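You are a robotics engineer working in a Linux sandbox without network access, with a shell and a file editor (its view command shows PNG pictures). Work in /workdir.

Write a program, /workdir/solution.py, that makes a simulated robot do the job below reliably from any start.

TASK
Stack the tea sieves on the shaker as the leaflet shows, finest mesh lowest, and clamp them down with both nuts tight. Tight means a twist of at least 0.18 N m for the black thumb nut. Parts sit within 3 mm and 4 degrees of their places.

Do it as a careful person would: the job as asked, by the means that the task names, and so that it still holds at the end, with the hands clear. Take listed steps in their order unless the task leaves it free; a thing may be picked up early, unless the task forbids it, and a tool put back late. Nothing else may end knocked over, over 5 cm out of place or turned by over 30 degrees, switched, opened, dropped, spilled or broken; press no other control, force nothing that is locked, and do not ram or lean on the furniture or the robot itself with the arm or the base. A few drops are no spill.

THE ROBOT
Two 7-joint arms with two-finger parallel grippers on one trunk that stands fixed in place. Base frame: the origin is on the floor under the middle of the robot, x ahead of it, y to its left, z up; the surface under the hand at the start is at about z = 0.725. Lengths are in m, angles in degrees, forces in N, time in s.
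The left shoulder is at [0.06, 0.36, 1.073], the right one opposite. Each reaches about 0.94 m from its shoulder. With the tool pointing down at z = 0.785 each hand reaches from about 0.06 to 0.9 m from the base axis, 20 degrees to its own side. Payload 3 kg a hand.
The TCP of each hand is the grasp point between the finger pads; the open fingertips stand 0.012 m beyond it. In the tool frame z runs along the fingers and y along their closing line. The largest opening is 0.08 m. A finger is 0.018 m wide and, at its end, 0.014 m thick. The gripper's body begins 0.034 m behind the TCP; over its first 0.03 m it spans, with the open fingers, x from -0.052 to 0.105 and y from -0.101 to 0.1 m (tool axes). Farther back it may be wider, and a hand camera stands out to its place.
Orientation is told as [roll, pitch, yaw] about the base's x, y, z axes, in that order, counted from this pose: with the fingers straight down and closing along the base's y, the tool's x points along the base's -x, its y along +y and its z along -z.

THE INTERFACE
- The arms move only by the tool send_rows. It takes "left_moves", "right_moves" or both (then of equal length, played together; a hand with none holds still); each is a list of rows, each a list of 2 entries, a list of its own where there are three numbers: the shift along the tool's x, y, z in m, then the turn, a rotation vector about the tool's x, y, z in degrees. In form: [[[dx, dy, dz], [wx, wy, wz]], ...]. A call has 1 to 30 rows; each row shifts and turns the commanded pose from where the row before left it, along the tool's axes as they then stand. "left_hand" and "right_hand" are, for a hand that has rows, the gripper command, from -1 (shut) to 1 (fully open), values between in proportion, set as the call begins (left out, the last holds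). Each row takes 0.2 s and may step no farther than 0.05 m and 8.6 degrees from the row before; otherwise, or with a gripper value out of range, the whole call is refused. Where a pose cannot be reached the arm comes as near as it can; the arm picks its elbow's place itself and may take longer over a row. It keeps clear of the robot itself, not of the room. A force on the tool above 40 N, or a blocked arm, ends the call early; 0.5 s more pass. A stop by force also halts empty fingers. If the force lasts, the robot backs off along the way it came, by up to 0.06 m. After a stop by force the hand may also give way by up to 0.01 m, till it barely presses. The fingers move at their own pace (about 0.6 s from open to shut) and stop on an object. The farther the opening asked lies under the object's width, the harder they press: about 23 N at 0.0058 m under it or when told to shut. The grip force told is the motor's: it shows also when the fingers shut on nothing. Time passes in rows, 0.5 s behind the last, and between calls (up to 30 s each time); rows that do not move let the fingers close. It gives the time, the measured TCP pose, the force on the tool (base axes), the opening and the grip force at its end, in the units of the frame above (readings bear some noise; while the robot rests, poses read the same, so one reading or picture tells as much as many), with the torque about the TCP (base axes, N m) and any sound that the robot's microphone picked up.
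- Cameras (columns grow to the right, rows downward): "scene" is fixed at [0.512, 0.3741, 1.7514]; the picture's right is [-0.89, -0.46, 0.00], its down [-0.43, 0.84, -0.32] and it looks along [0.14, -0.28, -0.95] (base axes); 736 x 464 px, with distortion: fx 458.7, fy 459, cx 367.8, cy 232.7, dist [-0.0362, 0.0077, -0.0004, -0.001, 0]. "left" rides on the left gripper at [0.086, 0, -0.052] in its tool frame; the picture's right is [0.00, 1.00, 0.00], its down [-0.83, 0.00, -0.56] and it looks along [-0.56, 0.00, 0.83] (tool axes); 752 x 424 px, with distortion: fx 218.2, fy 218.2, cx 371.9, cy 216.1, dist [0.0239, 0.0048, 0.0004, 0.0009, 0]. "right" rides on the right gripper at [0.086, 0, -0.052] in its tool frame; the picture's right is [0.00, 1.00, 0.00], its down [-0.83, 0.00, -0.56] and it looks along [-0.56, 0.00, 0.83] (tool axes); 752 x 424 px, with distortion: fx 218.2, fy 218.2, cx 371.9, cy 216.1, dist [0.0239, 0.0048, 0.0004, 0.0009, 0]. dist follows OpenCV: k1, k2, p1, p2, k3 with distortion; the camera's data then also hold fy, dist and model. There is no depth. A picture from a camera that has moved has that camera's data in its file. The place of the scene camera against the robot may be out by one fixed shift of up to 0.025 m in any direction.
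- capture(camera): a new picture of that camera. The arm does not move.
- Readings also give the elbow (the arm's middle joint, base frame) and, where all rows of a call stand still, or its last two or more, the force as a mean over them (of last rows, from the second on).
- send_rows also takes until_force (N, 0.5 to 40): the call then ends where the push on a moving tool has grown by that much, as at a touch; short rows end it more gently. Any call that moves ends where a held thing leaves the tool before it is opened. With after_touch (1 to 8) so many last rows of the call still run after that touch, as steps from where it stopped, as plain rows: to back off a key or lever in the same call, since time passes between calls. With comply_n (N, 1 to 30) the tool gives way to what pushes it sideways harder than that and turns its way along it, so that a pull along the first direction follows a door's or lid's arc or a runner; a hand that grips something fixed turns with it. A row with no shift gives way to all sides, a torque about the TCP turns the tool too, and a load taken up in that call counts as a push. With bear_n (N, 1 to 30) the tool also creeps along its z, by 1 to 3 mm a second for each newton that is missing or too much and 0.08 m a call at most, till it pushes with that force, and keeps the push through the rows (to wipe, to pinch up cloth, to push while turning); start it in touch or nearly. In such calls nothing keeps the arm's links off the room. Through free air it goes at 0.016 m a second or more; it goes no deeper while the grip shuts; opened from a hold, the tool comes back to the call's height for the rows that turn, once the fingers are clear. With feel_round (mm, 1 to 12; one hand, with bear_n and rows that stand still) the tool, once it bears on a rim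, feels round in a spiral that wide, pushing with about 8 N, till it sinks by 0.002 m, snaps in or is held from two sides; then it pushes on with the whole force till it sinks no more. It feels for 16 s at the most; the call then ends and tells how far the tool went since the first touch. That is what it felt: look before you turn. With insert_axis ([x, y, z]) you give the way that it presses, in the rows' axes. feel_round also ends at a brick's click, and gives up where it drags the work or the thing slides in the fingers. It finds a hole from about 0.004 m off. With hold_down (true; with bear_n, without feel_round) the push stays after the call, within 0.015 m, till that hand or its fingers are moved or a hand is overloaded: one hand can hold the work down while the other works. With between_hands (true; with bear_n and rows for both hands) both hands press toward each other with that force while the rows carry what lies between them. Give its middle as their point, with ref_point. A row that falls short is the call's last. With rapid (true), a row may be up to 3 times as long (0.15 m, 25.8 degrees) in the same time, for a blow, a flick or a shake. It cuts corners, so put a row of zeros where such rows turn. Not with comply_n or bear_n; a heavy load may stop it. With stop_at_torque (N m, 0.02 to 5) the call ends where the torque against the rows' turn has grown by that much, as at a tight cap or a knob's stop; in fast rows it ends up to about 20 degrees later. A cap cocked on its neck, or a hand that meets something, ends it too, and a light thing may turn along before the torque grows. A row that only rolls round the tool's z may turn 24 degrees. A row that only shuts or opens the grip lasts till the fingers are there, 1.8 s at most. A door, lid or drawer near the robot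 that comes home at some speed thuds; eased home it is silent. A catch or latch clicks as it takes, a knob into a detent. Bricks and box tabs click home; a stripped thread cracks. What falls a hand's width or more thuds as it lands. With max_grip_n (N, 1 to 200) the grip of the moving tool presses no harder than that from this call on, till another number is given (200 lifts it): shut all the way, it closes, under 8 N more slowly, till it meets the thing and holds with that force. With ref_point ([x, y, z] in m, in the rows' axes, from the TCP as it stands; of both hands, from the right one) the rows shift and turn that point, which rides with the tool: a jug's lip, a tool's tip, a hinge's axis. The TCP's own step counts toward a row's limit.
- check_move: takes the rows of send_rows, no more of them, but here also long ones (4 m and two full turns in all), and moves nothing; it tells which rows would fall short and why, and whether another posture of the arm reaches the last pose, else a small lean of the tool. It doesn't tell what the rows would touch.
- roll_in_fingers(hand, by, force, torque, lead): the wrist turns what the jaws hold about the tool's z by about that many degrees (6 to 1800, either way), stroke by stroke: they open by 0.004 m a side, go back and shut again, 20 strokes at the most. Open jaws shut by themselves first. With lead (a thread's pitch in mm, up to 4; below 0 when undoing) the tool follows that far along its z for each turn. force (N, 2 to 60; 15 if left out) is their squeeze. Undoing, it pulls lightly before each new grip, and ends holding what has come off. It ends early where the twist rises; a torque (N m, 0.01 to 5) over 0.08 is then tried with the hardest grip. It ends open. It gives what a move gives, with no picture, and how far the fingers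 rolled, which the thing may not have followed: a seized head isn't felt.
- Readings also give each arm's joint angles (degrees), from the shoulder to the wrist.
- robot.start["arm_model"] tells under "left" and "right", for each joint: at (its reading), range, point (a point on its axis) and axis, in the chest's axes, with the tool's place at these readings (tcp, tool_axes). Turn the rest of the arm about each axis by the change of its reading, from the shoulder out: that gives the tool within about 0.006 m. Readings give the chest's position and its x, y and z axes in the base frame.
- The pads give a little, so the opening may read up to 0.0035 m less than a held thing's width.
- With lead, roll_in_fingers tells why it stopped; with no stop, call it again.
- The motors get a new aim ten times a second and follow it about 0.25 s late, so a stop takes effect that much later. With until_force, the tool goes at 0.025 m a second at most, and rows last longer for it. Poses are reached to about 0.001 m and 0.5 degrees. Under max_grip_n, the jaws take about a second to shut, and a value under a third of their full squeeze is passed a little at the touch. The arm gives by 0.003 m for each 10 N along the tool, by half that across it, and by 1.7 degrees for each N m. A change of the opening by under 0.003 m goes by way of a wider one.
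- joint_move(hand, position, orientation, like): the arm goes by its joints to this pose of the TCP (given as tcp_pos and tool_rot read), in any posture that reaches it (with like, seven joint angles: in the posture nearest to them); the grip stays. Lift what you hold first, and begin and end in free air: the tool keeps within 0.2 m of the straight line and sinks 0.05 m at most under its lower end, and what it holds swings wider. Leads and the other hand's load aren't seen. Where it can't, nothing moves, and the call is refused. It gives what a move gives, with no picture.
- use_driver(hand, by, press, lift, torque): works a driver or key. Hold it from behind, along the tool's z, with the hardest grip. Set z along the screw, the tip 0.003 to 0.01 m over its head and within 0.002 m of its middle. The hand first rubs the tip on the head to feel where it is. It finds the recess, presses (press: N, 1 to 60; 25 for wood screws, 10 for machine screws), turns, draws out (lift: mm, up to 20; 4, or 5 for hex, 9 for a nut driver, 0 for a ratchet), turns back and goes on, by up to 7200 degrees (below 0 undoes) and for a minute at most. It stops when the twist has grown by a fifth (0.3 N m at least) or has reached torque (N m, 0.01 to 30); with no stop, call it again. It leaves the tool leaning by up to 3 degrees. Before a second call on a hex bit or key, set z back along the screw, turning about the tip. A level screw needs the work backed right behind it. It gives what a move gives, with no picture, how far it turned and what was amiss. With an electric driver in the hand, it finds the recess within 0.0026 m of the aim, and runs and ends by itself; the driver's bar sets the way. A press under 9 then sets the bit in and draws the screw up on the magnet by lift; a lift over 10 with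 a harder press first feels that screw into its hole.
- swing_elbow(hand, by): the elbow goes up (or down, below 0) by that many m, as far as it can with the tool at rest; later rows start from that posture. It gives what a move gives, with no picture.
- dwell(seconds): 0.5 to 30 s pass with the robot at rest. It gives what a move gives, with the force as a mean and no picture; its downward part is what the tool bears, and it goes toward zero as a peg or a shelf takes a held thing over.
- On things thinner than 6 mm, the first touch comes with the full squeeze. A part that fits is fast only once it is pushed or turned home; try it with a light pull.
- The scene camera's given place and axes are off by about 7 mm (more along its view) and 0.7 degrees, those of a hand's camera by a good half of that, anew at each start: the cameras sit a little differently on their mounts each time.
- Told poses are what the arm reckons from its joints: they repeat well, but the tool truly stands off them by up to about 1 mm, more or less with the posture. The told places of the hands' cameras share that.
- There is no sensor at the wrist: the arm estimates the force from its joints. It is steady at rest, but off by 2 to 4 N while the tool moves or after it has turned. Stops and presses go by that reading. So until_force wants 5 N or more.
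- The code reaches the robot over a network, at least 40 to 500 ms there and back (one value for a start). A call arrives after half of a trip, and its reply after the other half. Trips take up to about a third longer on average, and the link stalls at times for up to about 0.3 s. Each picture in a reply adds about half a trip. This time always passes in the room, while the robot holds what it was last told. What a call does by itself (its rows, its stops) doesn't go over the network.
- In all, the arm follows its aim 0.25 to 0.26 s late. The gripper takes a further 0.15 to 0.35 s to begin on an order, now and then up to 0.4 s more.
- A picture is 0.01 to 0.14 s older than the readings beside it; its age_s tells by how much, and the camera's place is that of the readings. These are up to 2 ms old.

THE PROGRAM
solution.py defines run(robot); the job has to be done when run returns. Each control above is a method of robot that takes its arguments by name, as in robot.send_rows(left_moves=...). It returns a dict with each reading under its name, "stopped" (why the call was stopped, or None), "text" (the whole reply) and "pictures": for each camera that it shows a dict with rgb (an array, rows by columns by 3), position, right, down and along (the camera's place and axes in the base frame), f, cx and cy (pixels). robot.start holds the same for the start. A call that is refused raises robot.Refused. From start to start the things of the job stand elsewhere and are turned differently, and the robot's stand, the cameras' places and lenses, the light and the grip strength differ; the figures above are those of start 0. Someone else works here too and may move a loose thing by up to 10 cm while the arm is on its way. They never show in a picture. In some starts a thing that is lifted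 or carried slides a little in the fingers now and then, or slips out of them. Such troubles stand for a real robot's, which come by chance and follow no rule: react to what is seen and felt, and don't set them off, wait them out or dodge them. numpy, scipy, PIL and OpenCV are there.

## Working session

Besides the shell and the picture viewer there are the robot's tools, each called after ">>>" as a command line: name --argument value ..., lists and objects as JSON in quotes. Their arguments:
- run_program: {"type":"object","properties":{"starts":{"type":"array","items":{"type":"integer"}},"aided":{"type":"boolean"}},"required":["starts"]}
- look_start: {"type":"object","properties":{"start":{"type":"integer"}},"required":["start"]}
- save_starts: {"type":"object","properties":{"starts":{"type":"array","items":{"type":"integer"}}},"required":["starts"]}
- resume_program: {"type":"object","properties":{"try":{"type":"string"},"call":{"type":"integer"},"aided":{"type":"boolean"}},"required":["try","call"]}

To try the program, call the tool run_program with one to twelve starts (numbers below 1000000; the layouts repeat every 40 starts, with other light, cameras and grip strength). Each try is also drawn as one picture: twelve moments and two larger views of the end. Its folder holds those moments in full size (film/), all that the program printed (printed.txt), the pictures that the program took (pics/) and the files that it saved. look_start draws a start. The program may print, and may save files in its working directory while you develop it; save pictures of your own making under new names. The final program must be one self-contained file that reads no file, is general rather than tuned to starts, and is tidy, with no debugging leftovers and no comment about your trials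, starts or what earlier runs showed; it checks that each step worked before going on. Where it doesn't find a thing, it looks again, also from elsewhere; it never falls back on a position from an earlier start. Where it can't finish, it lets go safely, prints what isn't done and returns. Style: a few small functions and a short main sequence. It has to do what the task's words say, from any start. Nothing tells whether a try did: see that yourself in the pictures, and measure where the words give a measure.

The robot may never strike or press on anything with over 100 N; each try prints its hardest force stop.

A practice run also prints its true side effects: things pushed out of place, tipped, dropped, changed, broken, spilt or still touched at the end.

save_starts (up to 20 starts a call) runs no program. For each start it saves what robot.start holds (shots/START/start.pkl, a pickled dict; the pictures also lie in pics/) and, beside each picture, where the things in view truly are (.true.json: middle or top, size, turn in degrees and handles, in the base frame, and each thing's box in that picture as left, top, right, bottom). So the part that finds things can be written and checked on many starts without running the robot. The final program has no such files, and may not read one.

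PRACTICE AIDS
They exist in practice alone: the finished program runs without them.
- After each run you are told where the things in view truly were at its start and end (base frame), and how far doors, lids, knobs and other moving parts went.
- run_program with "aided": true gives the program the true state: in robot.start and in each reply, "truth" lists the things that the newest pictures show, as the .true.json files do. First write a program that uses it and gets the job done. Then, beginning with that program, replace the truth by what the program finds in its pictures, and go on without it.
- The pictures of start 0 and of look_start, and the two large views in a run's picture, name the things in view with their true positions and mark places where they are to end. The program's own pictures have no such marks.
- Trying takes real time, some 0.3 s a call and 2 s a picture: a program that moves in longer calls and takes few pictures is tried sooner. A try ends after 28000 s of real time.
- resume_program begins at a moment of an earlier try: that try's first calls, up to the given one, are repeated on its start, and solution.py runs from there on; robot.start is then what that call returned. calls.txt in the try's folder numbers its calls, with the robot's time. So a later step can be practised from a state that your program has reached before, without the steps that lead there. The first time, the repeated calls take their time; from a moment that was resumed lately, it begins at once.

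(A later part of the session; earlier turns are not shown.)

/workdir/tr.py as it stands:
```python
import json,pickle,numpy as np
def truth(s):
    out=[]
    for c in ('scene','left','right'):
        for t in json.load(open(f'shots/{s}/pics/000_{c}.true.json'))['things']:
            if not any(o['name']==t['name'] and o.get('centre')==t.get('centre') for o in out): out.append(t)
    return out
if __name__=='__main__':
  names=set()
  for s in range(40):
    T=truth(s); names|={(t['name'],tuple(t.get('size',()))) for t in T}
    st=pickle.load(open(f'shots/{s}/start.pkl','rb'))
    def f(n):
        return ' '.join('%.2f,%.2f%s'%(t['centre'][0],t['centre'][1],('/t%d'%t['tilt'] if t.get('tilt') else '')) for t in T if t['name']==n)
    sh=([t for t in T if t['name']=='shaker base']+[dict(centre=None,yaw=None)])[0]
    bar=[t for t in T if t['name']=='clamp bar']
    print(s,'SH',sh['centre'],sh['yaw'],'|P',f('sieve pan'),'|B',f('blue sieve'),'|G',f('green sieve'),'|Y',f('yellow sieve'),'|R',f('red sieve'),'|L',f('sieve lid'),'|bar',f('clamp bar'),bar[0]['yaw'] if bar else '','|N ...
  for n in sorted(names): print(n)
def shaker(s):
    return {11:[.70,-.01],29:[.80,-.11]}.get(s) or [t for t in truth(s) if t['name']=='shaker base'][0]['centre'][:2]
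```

```bash
cd /workdir; ls; cat build.sh; cat src/a_geom.py src/b_world.py
```

```text
__pycache__
base.py
build.sh
cal1.py
corr6.npy
kin.py
lf.py
main.py
meas.py
meas2.py
mont.py
pics
runs
shots
sim.py
solution.py
src
start0
t1.py
tr.py
v
vis.py
#!/bin/bash
cd /workdir && cat src/[a-z]_*.py > main.py && python3 -c "import main"
"""Stacks the tea sieves on the shaker and clamps them down with the bar and both thumb nuts."""
from collections import namedtuple
from dataclasses import dataclass, field

import cv2
import numpy as np
from scipy.ndimage import map_coordinates, maximum_filter
from scipy.optimize import least_squares, linprog
from scipy.spatial.transform import Rotation

# ---------------------------------------------------------------- the kit (m)

TABLE_Z, BOARD_Z, BASE_Z, ROD_TOP = 0.725, 0.733, 0.769, 0.975
ROD_Y, ROD_R = 0.076, 0.004
BOARD_CENTRE, BOARD_HALF = np.array([-0.05, 0.0]), np.array([0.15, 0.368])
SIEVE_STEP, PITCH = 0.030, 0.00125
UP = np.array([0.0, 0.0, 1.0])


class Trouble(Exception):
    """A step did not work out."""


# ---------------------------------------------------------------- poses

def unit(v):
    return v / np.maximum(np.linalg.norm(v, axis=-1, keepdims=True), 1e-12)


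def dot(a, b):
    return (a * b).sum(-1, keepdims=True)


def pose(position=(0, 0, 0), turn=(0, 0, 0)):
    """4x4 poses from positions and rotation vectors (degrees), broadcast together."""
    position, turn = np.broadcast_arrays(np.asarray(position, float), np.asarray(turn, float))
    out = np.zeros(position.shape[:-1] + (4, 4))
    out[..., :3, :3] = Rotation.from_rotvec(np.radians(turn.reshape(-1, 3))).as_matrix().reshape(out.shape[:-2] + (3, 3))
    out[..., :3, 3], out[..., 3, 3] = position, 1
    return out


def spun(degrees, axis=UP):
    return pose(turn=np.multiply.outer(degrees, axis))


def inverse(poses):
    return np.linalg.inv(poses)


def apply(poses, points):
    return points @ np.swapaxes(poses[..., :3, :3], -1, -2) + poses[..., None, :3, 3]


def turn_of(poses):
    return np.degrees(Rotation.from_matrix(poses[..., :3, :3]).as_rotvec())


def tilt_of(poses):
    return np.degrees(np.arccos(np.clip(poses[..., 2, 2], -1, 1)))


def moved(poses, shift):
    return pose(shift) @ poses


def swing(a, b):
    """The shortest rotation vector that turns direction a into direction b."""
    return unit(np.cross(a, b)) * np.degrees(np.arccos(np.clip(a @ b, -1, 1)))


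DOWN = spun(180, (0, 1, 0))


# ---------------------------------------------------------------- the parts and the room

@dataclass(frozen=True)
class Kind:
    """A sort of part. Its frame lies at the middle of its foot; solids are (centre, half sizes or radius and half height)."""
    solids: tuple
    holds: tuple
    leans: tuple
    width: tuple
    opening: float
    lead_in: float
    is_round: bool = True


SIEVE = Kind(solids=((0.019, (0.053, 0.019)),), holds=((0, 0.051, 0.024), (0, -0.051, 0.024)),
             leans=(0, 10, 20, 30), width=(0.001, 0.009), opening=0.024, lead_in=0.008)
LID = Kind(solids=((0.0055, (0.053, 0.0055)), (0.02, (0.02, 0.009))), holds=((0, 0, 0.020),),
           leans=(0, 10, 20, 30), width=(0.034, 0.044), opening=0.056, lead_in=0.008)
BAR = Kind(solids=((0.005, (0.092, 0.014, 0.005)),), holds=((0, 0, 0.009), (0.025, 0, 0.009), (-0.025, 0, 0.009)),
           leans=(0, 10, 20, 30), width=(0.023, 0.032), opening=0.038, lead_in=0.027, is_round=False)
NUT = Kind(solids=((0.008, (0.016, 0.008)),), holds=((0, 0, 0.012),),
           leans=(0, 10, 15, 20, 25, 30, 35, 40, 45), width=(0.026, 0.035), opening=0.043, lead_in=0.010)


@dataclass(eq=False)
class Part:
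    """A part, its seat in the shaker's frame, and where it was last seen."""
    name: str
    kind: Kind
    seat: np.ndarray
    hue: float = None
    pose: np.ndarray = None
    seated: bool = False


def kit():
    """The parts in the leaflet's order: the pan, then the sieves from the finest mesh up, the lid, the bar and the nuts."""
    names = (("pan", None), ("blue sieve", 225), ("green sieve", 115), ("yellow sieve", 48), ("red sieve", 2))
    parts = [Part(name, SIEVE, pose((0, 0, i * SIEVE_STEP)), hue) for i, (name, hue) in enumerate(names)]
    parts.append(Part("lid", LID, pose((0, 0, 0.150))))
    parts.append(Part("clamp bar", BAR, pose((0, 0, 0.179), (0, 0, 90))))
    return parts + [Part(f"{side} nut", NUT, pose((0, y, 0.196))) for side, y in (("left", ROD_Y), ("right", -ROD_Y))]


def solids_of(kind, at):
    return [(at @ pose((0, 0, z)), np.array(half)) for z, half in kind.solids]


def fixtures(shaker, leaflet):
    """Table, board, shaker, leaflet, and what stands round the board, as boxes and cylinders."""
    ground = pose(shaker[:3, 3] * (1, 1, 0))
    room = [((0, 0, TABLE_Z - 0.5), (2, 2, 0.5)), ((*BOARD_CENTRE, TABLE_Z), (*BOARD_HALF, BOARD_Z - TABLE_Z)),
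            ((-0.03, -0.56, TABLE_Z), (0.19, 0.145, 0.04)), ((0.35, -0.58, TABLE_Z), (0.18, 0.16, 0.18)),
            ((0.1, 0.84, 1), (0.3, 0.2, 1))]
    rig = [((0, 0, -0.018), (0.07, 0.10, 0.018)), ((0, 0, 0), (0.056, 0.005))]
    rig += [((0, y, 0), (ROD_R, ROD_TOP - BASE_Z)) for y in (ROD_Y, -ROD_Y)]
    return ([(ground @ pose(c), np.array(h)) for c, h in room] + [(shaker @ pose(c), np.array(h)) for c, h in rig]
            + [(leaflet, np.array([0.003, 0.21, 0.16]))])


def distance(solids, points):
    """The signed distance from each point to the nearest solid."""
    best = np.full(points.shape[:-1], np.inf, np.float32)
    points = points.astype(np.float32)
    for at, half in solids:
        x, y, z = np.moveaxis((points - at[:3, 3].astype(np.float32)) @ at[:3, :3].astype(np.float32), -1, 0)
        over = [np.abs(c) - np.float32(h) for c, h in zip((x, y, z) if len(half) == 3 else (np.hypot(x, y), z), half)]
        outside = np.sqrt(sum(np.maximum(o, 0) ** 2 for o in over))
        best = np.minimum(best, outside + np.minimum(np.maximum.reduce(over), 0))
    return best


def balls_of(kind):
    """Balls (x, y, z, radius) that fill the rim of a part."""
    z, half = kind.solids[0]
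    if len(half) == 3:
        return np.array([(x, y, z, z) for x in np.linspace(-0.087, 0.087, 19) for y in (-0.009, 0.009)])
    angles = np.arange(0, 2 * np.pi, half[1] / half[0] * 0.7)
    return np.array([((half[0] - z) * np.cos(a), (half[0] - z) * np.sin(a), z, z) for a in angles])


def gaps(solids, poses, balls):
    return (distance(solids, apply(poses, balls[:, :3])) - balls[:, 3]).min(-1)
```

```bash
cd /workdir; cat src/c_arm.py
```

```text
# ---------------------------------------------------------------- the arms

UPPER_ARM, FOREARM, FOREARM_BEND = 0.3266, 0.3928, 0.2116
MOUNT = np.array([[0, -0.8273, -0.5618, 0.086], [1, 0, 0, 0], [0, -0.5618, 0.8273, -0.052], [0, 0, 0, 1]])
FOREARM_BALLS = np.array([(0, 0, 0.052), (0, 0.04, 0.054), (0, 0.078, 0.054), (0.05, 0.092, 0.036), (0.09, 0.088, 0.035),
                          (0.13, 0.08, 0.036), (0.17, 0.05, 0.048), (0.22, 0, 0.06), (0.28, 0, 0.06)])
Posture = namedtuple("Posture", "elbow wrist fore inward roll room")


def hand_balls(sign):
    """Balls that cover the gripper's body, its camera and the wrist, in the tool frame."""
    body = [(0, y, -h, r) for h, r in ((0.055, 0.023), (0.082, 0.031)) for y in np.linspace(r - 0.103, 0.103 - r, 9)]
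    body += [(x, y, -0.043, 0.009) for x in (-0.011, 0.011) for y in (-0.093, 0.093)]
    camera = [(x, 0, -0.065, 0.024) for x in (-0.034, 0.05, 0.091)]
    wrist = [(0, 0, -h, 0.047) for h in (0.13, 0.17, 0.21, 0.25, 0.28)] + [(0, sign * 0.06, -0.13, 0.036)]
    return np.array(body + camera + wrist)


def finger_balls(opening):
    """Balls that cover the fingers, in the tool frame."""
    tips = [(x, opening / 2 + y, 0.008, 0.004) for x in (-0.005, 0.005) for y in (0.004, 0.010)]
    half = np.array(tips + [(0, opening / 2 + r - 0.002, z, r) for z, r in ((0, 0.009), (-0.012, 0.011), (-0.024, 0.013))])
    return np.vstack([half, half * (1, -1, 1, 1)])


class Arm:
    """One arm: its readings, a model of its links with the elbow up, and its plain moves."""

    def __init__(self, robot, side):
        self.robot, self.side = robot, side
        self.sign = 1 if side == "left" else -1
        self.shoulder = np.array([0.06, 0.36 * self.sign, 1.073])
        self.mount = MOUNT
        self.take(robot.start)

    def take(self, reply):
        self.reply = reply
        self.pose = pose(self.read("tcp_pos")) @ DOWN
        self.pose[:3, :3] = Rotation.from_euler("xyz", self.read("tool_rot"), degrees=True).as_matrix() @ DOWN[:3, :3]
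        self.opening = float(self.read("opening"))
        return reply

    def read(self, name):
        return np.array(self.reply[f"{self.side}_{name}"])

    def posture(self, poses):
        """Where the links lie at these tool poses, the wrist's roll, and the room to the joints' limits (below 0: out of reach)."""
        tcp, axis = poses[..., :3, 3], poses[..., :3, 2]
        fore = outward = unit((tcp - self.shoulder) * (1, 1, 0))
        for _ in range(4):
            lead = fore + 0.15 * outward
            offset = unit(lead - dot(lead, axis) * axis)
            wrist = tcp - 0.207 * axis - 0.088 * offset
            span = np.linalg.norm(wrist - self.shoulder, axis=-1, keepdims=True)
            along = (wrist - self.shoulder) / span
            above = unit(UP - dot(UP, along) * along)
            angle = np.arccos(np.clip((FOREARM ** 2 + span ** 2 - UPPER_ARM ** 2) / (2 * FOREARM * span), -1, 1))
            fore = np.cos(angle + FOREARM_BEND) * along - np.sin(angle + FOREARM_BEND) * above
        roll = self.sign * np.degrees(np.arctan2(-dot(offset, poses[..., :3, 1]), -dot(offset, poses[..., :3, 0])))[..., 0]
        roll = (roll + 225) % 360 - 225
        room = np.minimum.reduce([0.708 - span[..., 0], span[..., 0] - 0.235, (144 - np.abs(roll + 45)) / 500,
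                                  (dot(fore, offset)[..., 0] + 0.02) / 4])
        elbow = wrist - FOREARM * (np.cos(angle) * along - np.sin(angle) * above)
        return Posture(elbow, wrist, fore, self.sign * np.cross(axis, offset), roll, room)

    def clearance(self, solids, poses):
        """The smallest gap between the solids and the hand, wrist or forearm."""
        arm = self.posture(poses)
        links = arm.wrist[..., None, :] + FOREARM_BALLS[:, :2] @ np.stack([-arm.fore, arm.inward], -2)
        return np.minimum((distance(solids, links) - FOREARM_BALLS[:, 2]).min(-1) - 0.012,
                          gaps(solids, poses, hand_balls(self.sign)) - 0.003)

    def line(self, start, goal, step=0.035, turn=8.0, roll=None):
        """Poses along a straight move; the wrist rolls the way that its joint allows."""
        tip = swing(start[:3, 2], goal[:3, 2])
        spin = turn_of(inverse(pose(turn=tip) @ start) @ goal)[2]
        roll = self.posture(start).roll if roll is None else roll
        spin += 360 * np.round((self.sign * (roll - self.posture(goal).roll) - spin) / 360)
        shift = goal[:3, 3] - start[:3, 3]
        count = int(max(np.linalg.norm(shift) / step, np.hypot(np.linalg.norm(tip), spin) / turn)) + 1
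        share = np.arange(1, count + 1) / count
        poses = spun(share, tip) @ start @ spun(share * spin)
        poses[:, :3, 3] = start[:3, 3] + np.outer(share, shift)
        return poses

    def play(self, poses, opening=None, **options):
        """Runs through the poses; returns why the move was stopped, or None."""
        steps = inverse(np.concatenate([[self.pose], poses[:-1]])) @ poses
        rows = [[step[:3, 3].tolist(), turn.tolist()] for step, turn in zip(steps, turn_of(steps))]
        if opening is not None:
            options[f"{self.side}_hand"] = opening / 0.04 - 1
        for first in range(0, len(rows), 30):
            if self.take(self.robot.send_rows(**{f"{self.side}_moves": rows[first:first + 30]}, **options))["stopped"]:
                break
        return self.reply["stopped"]

    def slide(self, goal, step=0.02, **options):
        return self.play(self.line(self.pose, goal, step), **options)

    def settle(self, goal):
        """Goes to the goal, and once more if friction left the tool off it."""
        self.slide(goal)
        if np.linalg.norm(goal[:3, 3] - self.pose[:3, 3]) > 0.0007:
            self.slide(goal)

    def is_at(self, goal):
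        return np.linalg.norm(goal[:3, 3] - self.pose[:3, 3]) < 0.006 and np.linalg.norm(turn_of(inverse(goal) @ self.pose)) < 3

    def grip(self, opening, **options):
        self.play(np.array([self.pose]), opening, **options)

    def rest(self, seconds=0.5):
        self.take(self.robot.dwell(seconds=seconds))

    def raise_elbow(self):
        if np.linalg.norm(self.read("elbow") - self.posture(self.pose).elbow) > 0.05:
            self.take(self.robot.swing_elbow(hand=self.side, by=0.3))
```

```bash
cd /workdir; cat src/d_plan.py; cat sim.py
```

```text
# ---------------------------------------------------------------- planning

APPROACH = 0.035
HOVER = 0.025
SAFE_GAP = 0.012
EASES = [(rise, roll) for rise in (0, 0.003, 0.0065) for roll in (0, -10, 10)]


@dataclass
class Plan:
    """One carry: the arm, the tool's pose at the part, and the part's and the tool's pose at the goal."""
    cost: float
    arm: Arm
    pick: np.ndarray
    goal: np.ndarray
    place: np.ndarray


@dataclass
class Cell:
    """What is known of the workplace; balked holds the tool poses that were tried and not reached."""
    robot: object
    arms: list
    parts: list = field(default_factory=kit)
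    shaker: np.ndarray = None
    leaflet: np.ndarray = None
    balked: list = field(default_factory=list)

    def solids(self, without=None, stacked=False):
        """Everything to keep clear of; with stacked, as it will be once the sieves and the lid are on."""
        solids = fixtures(self.shaker, self.leaflet)
        for part in self.parts:
            at = self.shaker @ part.seat if stacked and part.kind in (SIEVE, LID) else part.pose
            if part is not without and at is not None:
                solids += solids_of(part.kind, at)
        return solids

    def other(self, arm):
        return self.arms[1 - self.arms.index(arm)]


def holds_of(kind, rise=0.0, roll=0.0):
    """Tool poses in the part's frame: a row for each hold and lean, a column for each turn of the part."""
    holds = []
    for point in kind.holds:
        for lean in sorted({*kind.leans, *(-a for a in kind.leans)}):
            raised = np.add(point, UP * (rise + 0.003 * abs(np.sin(np.radians(lean)))))
            holds.append(pose(raised, (roll, 0, 0)) @ spun(lean, (0, 1, 0)) @ DOWN @ pose((0, 0, -0.005)))
    return spun(np.arange(0, 360, 10 if kind.is_round else 180)) @ np.array(holds)[:, None]


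def backed_off(tools, by):
    """The tool drawn back, as nearly upward as the fingers allow."""
    closing = tools[..., :3, 1]
    return moved(tools, unit(UP - dot(UP, closing) * closing) * by)


def pose_costs(cell, arm, solids, tools, opening, approach):
    """How awkward each tool pose is, with the way down to it; infinite where it is out of reach or touches something."""
    way = np.stack([tools, backed_off(tools, approach)], -3)
    room = arm.posture(way).room.min(-1)
    costs = np.full(room.shape, np.inf)
    way, spare = way[room > 0], room[room > 0]
    gap = arm.clearance(solids, way).min(-1)
    tips = gaps(solids, way, finger_balls(opening)).min(-1)
    cost = (60 * np.maximum(0.025 - gap, 0) + 25 * np.maximum(0.035 - spare, 0) + 150 * np.maximum(0.005 - tips, 0)
            + (180 - tilt_of(way[:, 0])) / 40)
    for balked in cell.balked:
        cost += 3 * (np.abs(way[:, 0] - balked) * (1, 1, 1, 10) < 0.3).all((1, 2))
    costs[room > 0] = np.where((gap > -0.005) & (tips > -0.0005), cost + 400 * np.maximum(-gap, 0), np.inf)
    return costs


def plans_for(cell, solids, kind, start, goal, rise=0.0, roll=0.0):
    """Ways to carry a part from start to goal in one hand, the least awkward first."""
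    at_start, at_goal, plans = start @ holds_of(kind, rise, roll), goal @ holds_of(kind, rise), []
    for arm in cell.arms:
        picks = pose_costs(cell, arm, solids, at_start, kind.opening, APPROACH)
        for row in np.flatnonzero(np.isfinite(picks).any(1)):
            places = pose_costs(cell, arm, solids, at_goal[row], kind.opening, kind.lead_in + HOVER)
            first, last = arm.posture(at_start[row]).roll[:, None], arm.posture(at_goal[row]).roll
            total = picks[row][:, None] + places + np.abs(first - last) / 1500 + (np.abs(first + 45) + np.abs(last + 45)) / 2000
            i, j = np.unravel_index(total.argmin(), total.shape)
            off_centre = abs((inverse(start) @ at_start[row, 0])[0, 3]) * (not kind.is_round)
            cost = total[i, j] + 20 * off_centre + 100 * rise + abs(roll) / 20 - 0.2 * arm.sign * (start[1, 3] + goal[1, 3])
            if np.isfinite(cost):
                plans.append(Plan(cost, arm, at_start[row, i], goal, at_goal[row, j]))
    return sorted(plans, key=lambda plan: plan.cost)


def first_routed(cell, part, plans):
    """The first plan for which there is also a way to the part and on to the goal."""
    for plan in plans[:12]:
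        arm, lifted = plan.arm, backed_off(plan.pick, APPROACH)
        hover = moved(plan.place, UP * (part.kind.lead_in + HOVER))
        load = np.vstack([finger_balls(part.kind.width[1]), load_balls(part.kind, inverse(plan.place) @ plan.goal)])
        if (route(cell, arm, cell.solids(part), parked(arm), lifted, finger_balls(part.kind.opening))
                and route(cell, arm, cell.solids(part), lifted, hover, load)):
            return plan
    return None


def plans_to_seat(cell, part, start):
    return plans_for(cell, cell.solids(part, stacked=part.kind in (BAR, NUT)), part.kind, start, cell.shaker @ part.seat)


def free_spots(cell, part):
    """Flat places on the board with room round them, the handiest first."""
    across, along = np.meshgrid(np.arange(-0.174, 0.08, 0.02), np.arange(-0.32, 0.33, 0.04))
    offsets = np.c_[across.ravel(), along.ravel(), np.full(across.size, BOARD_Z - BASE_Z)]
    turns = spun([90] if part.kind.is_round else [90, 45, 0, 135])
    spots = (pose(cell.shaker[:3, 3] + offsets)[:, None] @ turns).reshape(-1, 4, 4)
    balls = balls_of(part.kind)
    outline = np.abs(apply(spots, balls[:, :3])[..., :2] - cell.shaker[:2, 3] - BOARD_CENTRE) + balls[:, 3:]
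    spots = spots[(outline < BOARD_HALF - 0.008).all((1, 2)) & (gaps(cell.solids(part)[2:], spots, balls) > 0.015)]
    from_front = np.linalg.norm(spots[:, :2, 3] - cell.shaker[:2, 3] - (-0.17, 0), axis=1)
    return spots[np.argsort(from_front + 0.5 * np.linalg.norm(spots[:, :2, 3] - part.pose[:2, 3], axis=1))]


def relay_plan(cell, part):
    """A way to lay the part on a free spot from which it can go to its seat, or None."""
    solids, spots = cell.solids(part), []
    for spot in free_spots(cell, part)[:80]:
        spots += [(onward.cost + 0.03 * len(spots), spot) for onward in plans_to_seat(cell, part, spot)[:1]]
        if len(spots) == 10:
            break
    spots = [spot for _, spot in sorted(spots, key=lambda entry: entry[0])]
    eases = [(plan.cost, ease) for ease in EASES for plan in plans_for(cell, solids, part.kind, part.pose, part.pose, *ease)[:1]]
    for _, ease in sorted(eases) + [(0, ease) for ease in EASES]:
        for spot in spots[:4]:
            plan = first_routed(cell, part, plans_for(cell, solids, part.kind, part.pose, spot, *ease))
            if plan:
                return plan
    return None


def parked(arm):
    return pose((0.34, 0.45 * arm.sign, 1.22), (0, 0, -45 * arm.sign)) @ DOWN


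def load_balls(kind, in_hand):
    balls = balls_of(kind)
    return np.c_[apply(in_hand, balls[:, :3]), balls[:, 3]]


def route(cell, arm, solids, start, goal, balls, roll=None):
    """Stops for a way from start to goal that keeps the arm and the balls in its hand clear, as low as may be; or None."""
    def gap(poses):
        return np.minimum(arm.clearance(solids, poses), gaps(solids, poses, balls))

    def is_free(a, b, margin):
        key = a.tobytes(), b.tobytes()
        if key not in known:
            way = arm.line(a, b, 0.012, 4, roll if a is start else None)
            known[key] = arm.posture(way).room.min() > least_room and gap(way).min() > margin
        return known[key]

    ends, known = np.array([start, goal]), {}
    margins, least_room = np.minimum(gap(ends), SAFE_GAP) - 0.005, min(arm.posture(ends).room.min(), 0) - 0.004
    vias = [None] + [cell.shaker[:2, 3] + (-0.17, y) for y in (0, 0.15 * arm.sign)] + [arm.shoulder[:2] + (0.42, 0)]
    exits = [[(by, moved(end, by * way)) for way in (UP, -end[:3, 2])[:1 + (end[2, 2] > -0.98)]
              for by in np.arange(0.04, 1.16 - end[2, 3], 0.04)] for end in (start, goal)]
    options = [(up + down + 0.1 * (via is not None), first, via, last)
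               for up, first in [(0, start)] + exits[0] for down, last in [(0, goal)] + exits[1] for via in vias]
    for _, first, via, last in sorted(options, key=lambda option: option[0]):
        middle = [first] + ([] if via is None else [moved(last, np.r_[via - last[:2, 3], 0])]) + [last]
        if ((first is start or is_free(start, first, margins[0])) and (last is goal or is_free(last, goal, margins[1]))
                and all(is_free(a, b, SAFE_GAP) for a, b in zip(middle, middle[1:]))):
            return middle[first is start:] + [goal] * (last is not goal)
    return None


def viewpoint(cell, arm, target, reach, yaw):
    """A free tool pose from which the camera sees the target from this far, turned about as asked; or None."""
    yaws = np.arange(-180, 180, 15)
    tools = spun(yaws)[:, None] @ spun(np.arange(-40, 41, 10), (0, 1, 0)) @ DOWN
    sight = tools[..., :3, :3] @ (-0.47, 0, 0.883)
    tools[..., :3, 3] = target - sight * reach - tools[..., :3, :3] @ MOUNT[:3, 3]
    solids = cell.solids()
    costs = pose_costs(cell, arm, solids, tools, 0.08, 0.01) + np.abs((yaws[:, None] - yaw + 180) % 360 - 180) / 60
    costs += 3 * (distance(solids, target - sight[..., None, :] * np.arange(0.05, reach, 0.01)[:, None]).min(-1) < 0.01)
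    costs[np.minimum(arm.clearance(solids, tools), gaps(solids, tools, finger_balls(0.08))) < 0.02] = np.inf
    return tools.reshape(-1, 4, 4)[costs.argmin()] if np.isfinite(costs.min()) else None


def stroke_plan(cell, nut):
    """The arm and the tool poses, 10 degrees apart, of the best stroke for turning a nut down its rod."""
    holds = cell.shaker @ nut.seat @ holds_of(NUT)[:, ::-1]
    best = (-np.inf, None, None)
    for arm in cell.arms:
        costs = pose_costs(cell, arm, cell.solids(nut), moved(holds, -0.007 * UP), NUT.opening, APPROACH)
        for row, cost in zip(holds, costs):
            order = np.argsort(-arm.sign * arm.posture(row).roll)
            for run in np.split(order, np.flatnonzero(cost[order] > 2.2)):
                run = run[cost[run] <= 2.2]
                if len(run) > 4 and np.log(len(run)) - cost[run].mean() > best[0]:
                    best = (np.log(len(run)) - cost[run].mean(), arm, inverse(cell.shaker @ nut.seat) @ row[run])
    return best[1:]
from main import *
from tr import truth,shaker
import pickle,time,sys
class Fake:
    def __init__(s,st): s.start=st
def underside(kind):
    a=np.arange(0,2*np.pi,.1); c=np.c_[np.cos(a),np.sin(a)]
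    if kind is BAR: return np.array([(x,y,0) for x in np.linspace(-.092,.092,93) for y in np.linspace(-.014,.014,15)])
    rings={id(SIEVE):[(.048,0),(.053,.008)],id(LID):[(.048,0),(.053,.008)],id(NUT):[(.008,0),(.004,0),(.0155,.004),(.012,.004)]}[id(kind)]
    return np.vstack([np.c_[c*r,0*a+z] for r,z in rings])
def true_pose(kind,t,sh):
    h=t['size'][2]; tilt=t['tilt'] if t['tilt']<90 else 180-t['tilt']
    P=pose(t['centre'])
    if tilt>=1:
        q=np.array(t['centre'][:2])-sh-BOARD_CENTRE; o=np.abs(q)-BOARD_HALF; d=np.zeros(3)
        if kind is BAR: d[0]=np.sign(q[0])
        else: k=np.argmax(o); d[k]=np.sign(q[k])
        P=P@pose(turn=np.cross(UP,d)*tilt)
    return P@spun(t['yaw'])@pose((0,0,-h/2))
NAMES={'pan':'sieve pan','lid':'sieve lid','left nut':'black thumb nut','right nut':'black thumb nut'}
def make(s):
    st=pickle.load(open(f'shots/{s}/start.pkl','rb')); r=Fake(st); c=Cell(r,[Arm(r,'left'),Arm(r,'right')])
    sh=np.array(shaker(s)); c.shaker=pose((*sh,BASE_Z)); T=truth(s)
    L=[t for t in T if t['name']=='sieve leaflet']
    c.leaflet=pose(L[0]['centre'],(0,0,L[0]['yaw']+90))@spun(35,(0,1,0)) if L else pose((sh[0]+.25,sh[1]+(0 if s!=24 else .01),.858))@spun(35,(0,1,0))
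    for p in c.parts:
        t=[t for t in T if t['name']==NAMES.get(p.name,p.name)][0]; T.remove(t); p.pose=true_pose(p.kind,t,sh)
    return c
def desc(pl): return '%s c%.1f t%.0f/%.0f'%(pl.arm.side[0],pl.cost,180-tilt_of(pl.pick),180-tilt_of(pl.place))
def direct(c,p): return first_routed(c,p,plans_to_seat(c,p,p.pose))
if __name__=='__main__':
  for s in [int(a) for a in sys.argv[1:]] or range(40):
    c=make(s); t0=time.time(); out=[]
    if s==26: c.leaflet[0,3]=c.shaker[0,3]+.277
    for p in c.parts[:5:-1]:
        if tilt_of(p.pose)>4 or not plans_to_seat(c,p,p.pose):
            pl=relay_plan(c,p); out.append('%s RELAY '%p.name[:3]+(desc(pl)+str((pl.goal[:2,3]-c.shaker[:2,3]).round(2)) if pl else 'FAIL'))
            if pl: p.pose=pl.goal
    for p in c.parts:
        pl=direct(c,p)
        if not pl:
            pl=relay_plan(c,p); out.append('%s RELAY '%p.name+(desc(pl) if pl else 'FAIL'))
            if pl: p.pose=pl.goal; pl=direct(c,p)
        if not pl or pl.cost>1.5: out.append(p.name[:3]+' '+(desc(pl) if pl else 'FAIL'))
        p.pose=c.shaker@p.seat
    for p in c.parts[7:]:
        a,H=stroke_plan(c,p); out.append('%s %d t%.0f'%(a.side[0],10*len(H)-10,180-tilt_of(H[0])))
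    print(s,shaker(s),'%.0fs'%(time.time()-t0),' | '.join(out),flush=True)
```

```bash
cd /workdir; cat solution.py; cat tr.py; cat vis.py; cat base.py; cat cal1.py; cat mont.py; ls runs runs/007*; ls shots/6 shots/6/pics
```

```text
import sys; sys.path.insert(0,'/workdir')
from main import *
import time
np.set_printoptions(precision=4,suppress=True,linewidth=200)
def run(robot):
    if 'left_tcp_pos' not in robot.start: robot.start=robot.dwell(seconds=0.5)
    A=Arm(robot,'left'); t0=time.time()
    def tr(name): return [(t['centre'],t['tilt']) for t in robot.capture(camera=A.side)['truth'] if t['name'] in name and t['centre'][1]<.1]
    N=('black thumb nut','shaker base')
    def st(s): print(s,'t %.1f real %.0f'%(A.reply['t'],time.time()-t0),A.reply['stopped'],A.pose[:3,3],A.read('tool_rot'),A.opening,A.read('ft_force'),[l for l in A.reply['text'].split('\n') if not l.startswith(('left_','right_','chest','t:','left j'))])
    def T(p,yaw,lean=0): return pose(p)@spun(yaw)@spun(lean,(0,1,0))@DOWN
    for dx,dy in ((.0013,0),(0,.002),(-.002,-.002),(.0035,0)):
        for i in range(2): A.slide(T((.6+dx,-.036+dy,.996),-135,-20),step=.01)
        st('hover %s %s'%(dx,dy)); print(tr(N))
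        A.slide(T((.6+dx,-.036+dy,.975),-135,-20),step=.003,until_force=5); st('touch')
        if A.pose[2,3]>.984:
            A.play(np.array([A.pose]*3),bear_n=8,feel_round=5,insert_axis=(A.pose[:3,:3].T@-UP).tolist()); st('felt'); print(tr(N))
        A.slide(moved(A.pose,UP*(.996-A.pose[2,3])),step=.005); st('up')
import json,pickle,numpy as np
def truth(s):
    out=[]
    for c in ('scene','left','right'):
        for t in json.load(open(f'shots/{s}/pics/000_{c}.true.json'))['things']:
            if not any(o['name']==t['name'] and o.get('centre')==t.get('centre') for o in out): out.append(t)
    return out
if __name__=='__main__':
  names=set()
  for s in range(40):
    T=truth(s); names|={(t['name'],tuple(t.get('size',()))) for t in T}
    st=pickle.load(open(f'shots/{s}/start.pkl','rb'))
    def f(n):
        return ' '.join('%.2f,%.2f%s'%(t['centre'][0],t['centre'][1],('/t%d'%t['tilt'] if t.get('tilt') else '')) for t in T if t['name']==n)
    sh=([t for t in T if t['name']=='shaker base']+[dict(centre=None,yaw=None)])[0]
    bar=[t for t in T if t['name']=='clamp bar']
    print(s,'SH',sh['centre'],sh['yaw'],'|P',f('sieve pan'),'|B',f('blue sieve'),'|G',f('green sieve'),'|Y',f('yellow sieve'),'|R',f('red sieve'),'|L',f('sieve lid'),'|bar',f('clamp bar'),bar[0]['yaw'] if bar else '','|N',f('black thumb nut'))
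  for n in sorted(names): print(n)
def shaker(s):
    return {11:[.70,-.01],29:[.80,-.11]}.get(s) or [t for t in truth(s) if t['name']=='shaker base'][0]['centre'][:2]
import numpy as np, cv2, pickle, glob
from scipy.spatial.transform import Rotation as Rot
from scipy.optimize import least_squares
from scipy.ndimage import map_coordinates
class View:
    def __init__(s,pic,corr=np.zeros(6)):
        s.pic=pic; s.rgb=pic['rgb'].astype(np.float32); s.corr=np.array(corr,float)
        A=np.array([pic['right'],pic['down'],pic['along']]).T
        u,_,vt=np.linalg.svd(A); s.A0=u@vt; s.c0=np.array(pic['position'])
        s.gray=s.rgb.mean(2)
    def pose(s,corr=None):
        corr=s.corr if corr is None else corr
        return s.c0+s.A0@corr[:3], s.A0@Rot.from_rotvec(corr[3:6]).as_matrix()
    def proj(s,P,corr=None):
        c,A=s.pose(corr); q=(np.atleast_2d(P)-c)@A
        x,y=q[:,0]/q[:,2],q[:,1]/q[:,2]; r2=x*x+y*y; k1,k2,p1,p2,k3=s.pic['dist']
        k=1+r2*(k1+r2*(k2+r2*k3))
        return np.stack([s.pic['f']*(x*k+2*p1*x*y+p2*(r2+2*x*x))+s.pic['cx']-.5, s.pic['fy']*(y*k+p1*(r2+2*y*y)+2*p2*x*y)+s.pic['cy']-.5],1)
    def ray(s,uv):
        p=s.pic; K=np.array([[p['f'],0,p['cx']-.5],[0,p['fy'],p['cy']-.5],[0,0,1]])
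        q=cv2.undistortPointsIter(np.array(uv,float).reshape(-1,1,2),K,np.array(p['dist'],float),None,None,(3,20,1e-6))[:,0]
        c,A=s.pose(); return c,np.c_[q,np.ones(len(q))]@A.T
    def onz(s,uv,z):
        c,d=s.ray(uv); return c+d*((z-c[2])/d[:,2:3])
def circ(r,z,n=72):
    a=np.arange(n)*2*np.pi/n; u=np.c_[np.cos(a),np.sin(a),0*a]
    return r*u+[0,0,z],u
def draw(v,Ps,box=None,k=4,g=0.7,flip=True):
    uv=[v.proj(P) for P in Ps]; al=np.vstack(uv)
    if box is None: box=np.r_[al.min(0)-15,al.max(0)+15]
    x0,y0,x1,y1=np.clip(np.round(box),0,[750,422,752,424]).astype(int)
    im=(255*(v.rgb[y0:y1,x0:x1,::-1]/255)**g).astype(np.uint8); im=cv2.resize(im,None,fx=k,fy=k,interpolation=cv2.INTER_CUBIC)
    for j,q in enumerate(uv):
        for x,y in q:
            if abs(x)<5000 and abs(y)<5000: cv2.circle(im,(int(round((x-x0+.5)*k-.5)),int(round((y-y0+.5)*k-.5))),1,[(0,0,255),(255,0,255),(255,255,0),(0,255,255),(255,0,0)][j%5],-1)
    return im[::-1,::-1].copy() if flip else im

R0=np.diag([-1.,1,-1])
MOUNT=np.array([[0,1,0],[-.8273,0,-.5618],[-.5618,0,.8273]]).T
def load(f,side='left',tool=True):
    r=pickle.load(open(f,'rb')); v=View(r['pictures'][side]); st=r['last']
    v.R=Rot.from_euler('xyz',st[side+'_tool_rot'],degrees=True).as_matrix()@R0; v.p=np.array(st[side+'_tcp_pos'])
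    if tool: v.c0=v.p+v.R@[.086,0,-.052]; v.A0=v.R@MOUNT
    return v
import numpy as np, cv2, pickle, os, time
from scipy.spatial.transform import Rotation as Rot
R0=np.diag([-1.,1,-1])
def rpy(r,p,y): return Rot.from_euler('xyz',[r,p,y],degrees=True).as_matrix()@R0
class Arm:
    def __init__(s,robot,side):
        s.r=robot; s.side=side; s.take(robot.start)
    def take(s,rep):
        s.rep=rep; s.p=np.array(rep[s.side+'_tcp_pos']); s.R=rpy(*rep[s.side+'_tool_rot']); s.opening=rep[s.side+'_opening']; s.f=np.array(rep[s.side+'_ft_force']); return rep
    def rows(s,way,step=0.04,turn=8.0):
        p,R=s.p,s.R; out=[]
        for q,Q in way:
            q=np.array(q,float); Q=R if Q is None else Q
            w=Rot.from_matrix(R.T@Q).as_rotvec()
            n=max(1,int(np.ceil(max(np.linalg.norm(q-p)/step,np.degrees(np.linalg.norm(w))/turn))))
            d=(q-p)/n; dR=Rot.from_rotvec(w/n).as_matrix()
            for i in range(n):
                out.append([(R.T@d).tolist(),np.degrees(w/n).tolist()]); R=R@dR
            p=q
        return out
    def send(s,rows,**k):
        if 'hand' in k: k[s.side+'_hand']=k.pop('hand')
        for i in range(0,len(rows),30):
            rep=s.take(s.r.send_rows(**{s.side+'_moves':rows[i:i+30]},**k))
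            if rep['stopped']: print('STOP',rep['stopped']); break
        return rep
    def go(s,p,R=None,step=0.04,turn=8.0,**k):
        return s.send(s.rows([(p,R)],step,turn),**k)
    def grip(s,w,**k):
        return s.send([[[0,0,0],[0,0,0]]],hand=float(np.clip(w/0.04-1,-1,1)),**k)
    def snap(s,name=None):
        rep=s.r.capture(camera=s.side); pic=rep['pictures'][s.side]; rep['last']=s.rep
        if name: pickle.dump(rep,open(name+'.pkl','wb'))
        return pic
from vis import *
from mont import mont
V=[load(f) for f in sorted(glob.glob('runs/006_start6/c*.pkl'))]
# x: corr6, cx,cy,ztop, ro, ri, h, ri_bottom, dcx,dcy
def model(x,v,sel=None):
    c=np.array([x[6],x[7],x[8]]); _,u=circ(1,0,120)
    cam=v.c0-c
    if sel is None:
        f=((cam-0.055*u)*u).sum(1)>0
        sel=f
    Po=c+u*x[9]+np.outer(sel,[0,0,-x[11]])
    Pi=np.where(sel[:,None],c+u*x[10],c+u*x[12]+[0,0,-x[11]])
    return np.vstack([Po,Pi]),np.vstack([u,-u]),sel
x=np.array([0,0,0,0,0,0,0.6,0.04,0.768,0.056,0.05,0.005,0.049,0,0,0])
vs=V[:8]
def pr(v,P,x):
    q=v.proj(P,x[:6]); return (q-[372,216])*(1+x[15])+[372,216]+x[13:15]
import sys
for w in (8,5,3,2,2):
    obs=[]
    for v in vs:
        P,N,sel=model(x,v); q=pr(v,P,x); t=pr(v,P+1e-4*np.cross([0,0,1],N),x)-q; n=np.c_[t[:,1],-t[:,0]]; n/=np.linalg.norm(n,axis=1)[:,None]
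        n*=np.sign(((pr(v,P+1e-4*N,x)-q)*n).sum(1))[:,None]
        s=np.arange(-w,w+.01,.25); pts=q[:,None]+s[None,:,None]*n[:,None]
        g=map_coordinates(v.gray,[pts[...,1]+.5*n[:,None,1],pts[...,0]+.5*n[:,None,0]],order=3)-map_coordinates(v.gray,[pts[...,1]-.5*n[:,None,1],pts[...,0]-.5*n[:,None,0]],order=3)
        i=g.argmax(1).clip(1,len(s)-2); r=np.arange(len(i)); a,b,c=g[r,i-1],g[r,i],g[r,i+1]
        d=s[i]+.25*np.clip(.5*(a-c)/(a-2*b+c-1e-9),-1,1); ok=b>25
        obs.append((sel,q+d[:,None]*n,n,ok))
    def res(x):
        return np.concatenate([((pr(v,model(x,v,sel)[0],x)-e)*n).sum(1)[ok] for v,(sel,e,n,ok) in zip(vs,obs)]+[x[13:16]*(1e4 if len(sys.argv)<2 else 0)*np.array([1,1,100])])
    r=least_squares(res,x,loss='cauchy',f_scale=max(.3,w/8),x_scale=np.r_[np.full(13,1e-3),1,1,1e-3]); x=r.x
    print(np.round(x[:3]*1e3,2),np.round(np.degrees(x[3:6]),2),np.round(x[6:13]*1e3,2),x[13:].round(3),np.median(abs(r.fun)))
for v,(sel,e,n,ok) in zip(vs,obs):
    d=((pr(v,model(x,v,sel)[0],x)-e)*n).sum(1); ok=ok&(abs(d)<1); print(ok.sum(),np.linalg.lstsq(n[ok],d[ok])[0].round(2),d[ok].std().round(2))
np.save('corr6.npy',x[:6])
for v in V: v.corr=x[:6]
mont([draw(v,[model(x,v)[0]]) for v in vs],'v/a.png',4)
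import cv2,numpy as np,sys
def mont(files,out,cols=3,scale=1.0):
    ims=[cv2.imread(f) if isinstance(f,str) else f for f in files]
    ims=[cv2.resize(i,None,fx=scale,fy=scale,interpolation=cv2.INTER_AREA if scale<1 else cv2.INTER_CUBIC) for i in ims]
    h=max(i.shape[0] for i in ims);w=max(i.shape[1] for i in ims)
    rows=(len(ims)+cols-1)//cols
    M=np.zeros((rows*h,cols*w,3),np.uint8)
    for k,i in enumerate(ims):
        M[k//cols*h:k//cols*h+i.shape[0],k%cols*w:k%cols*w+i.shape[1]]=i
    cv2.imwrite(out,M)
if __name__=='__main__':
    mont(sys.argv[4:],sys.argv[1],int(sys.argv[2]),float(sys.argv[3]))
runs:
003_start1
004_start1
005_start1
006_start6
007_start6
008_start6
009_start6
010_start6
011_start6
012_start6
013_start6
014_start6
015_start6
016_start6
017_start6
018_start6

runs/007_start6:
calls.txt
film
film.png
h00.pkl
h01.pkl
h02.pkl
h03.pkl
h04.pkl
h05.pkl
h06.pkl
h07.pkl
pics
printed.txt
solution.py
shots/6:
pics
start.pkl

shots/6/pics:
000_left.json
000_left.png
000_left.true.json
000_right.json
000_right.png
000_right.true.json
000_scene.json
000_scene.png
000_scene.true.json
```

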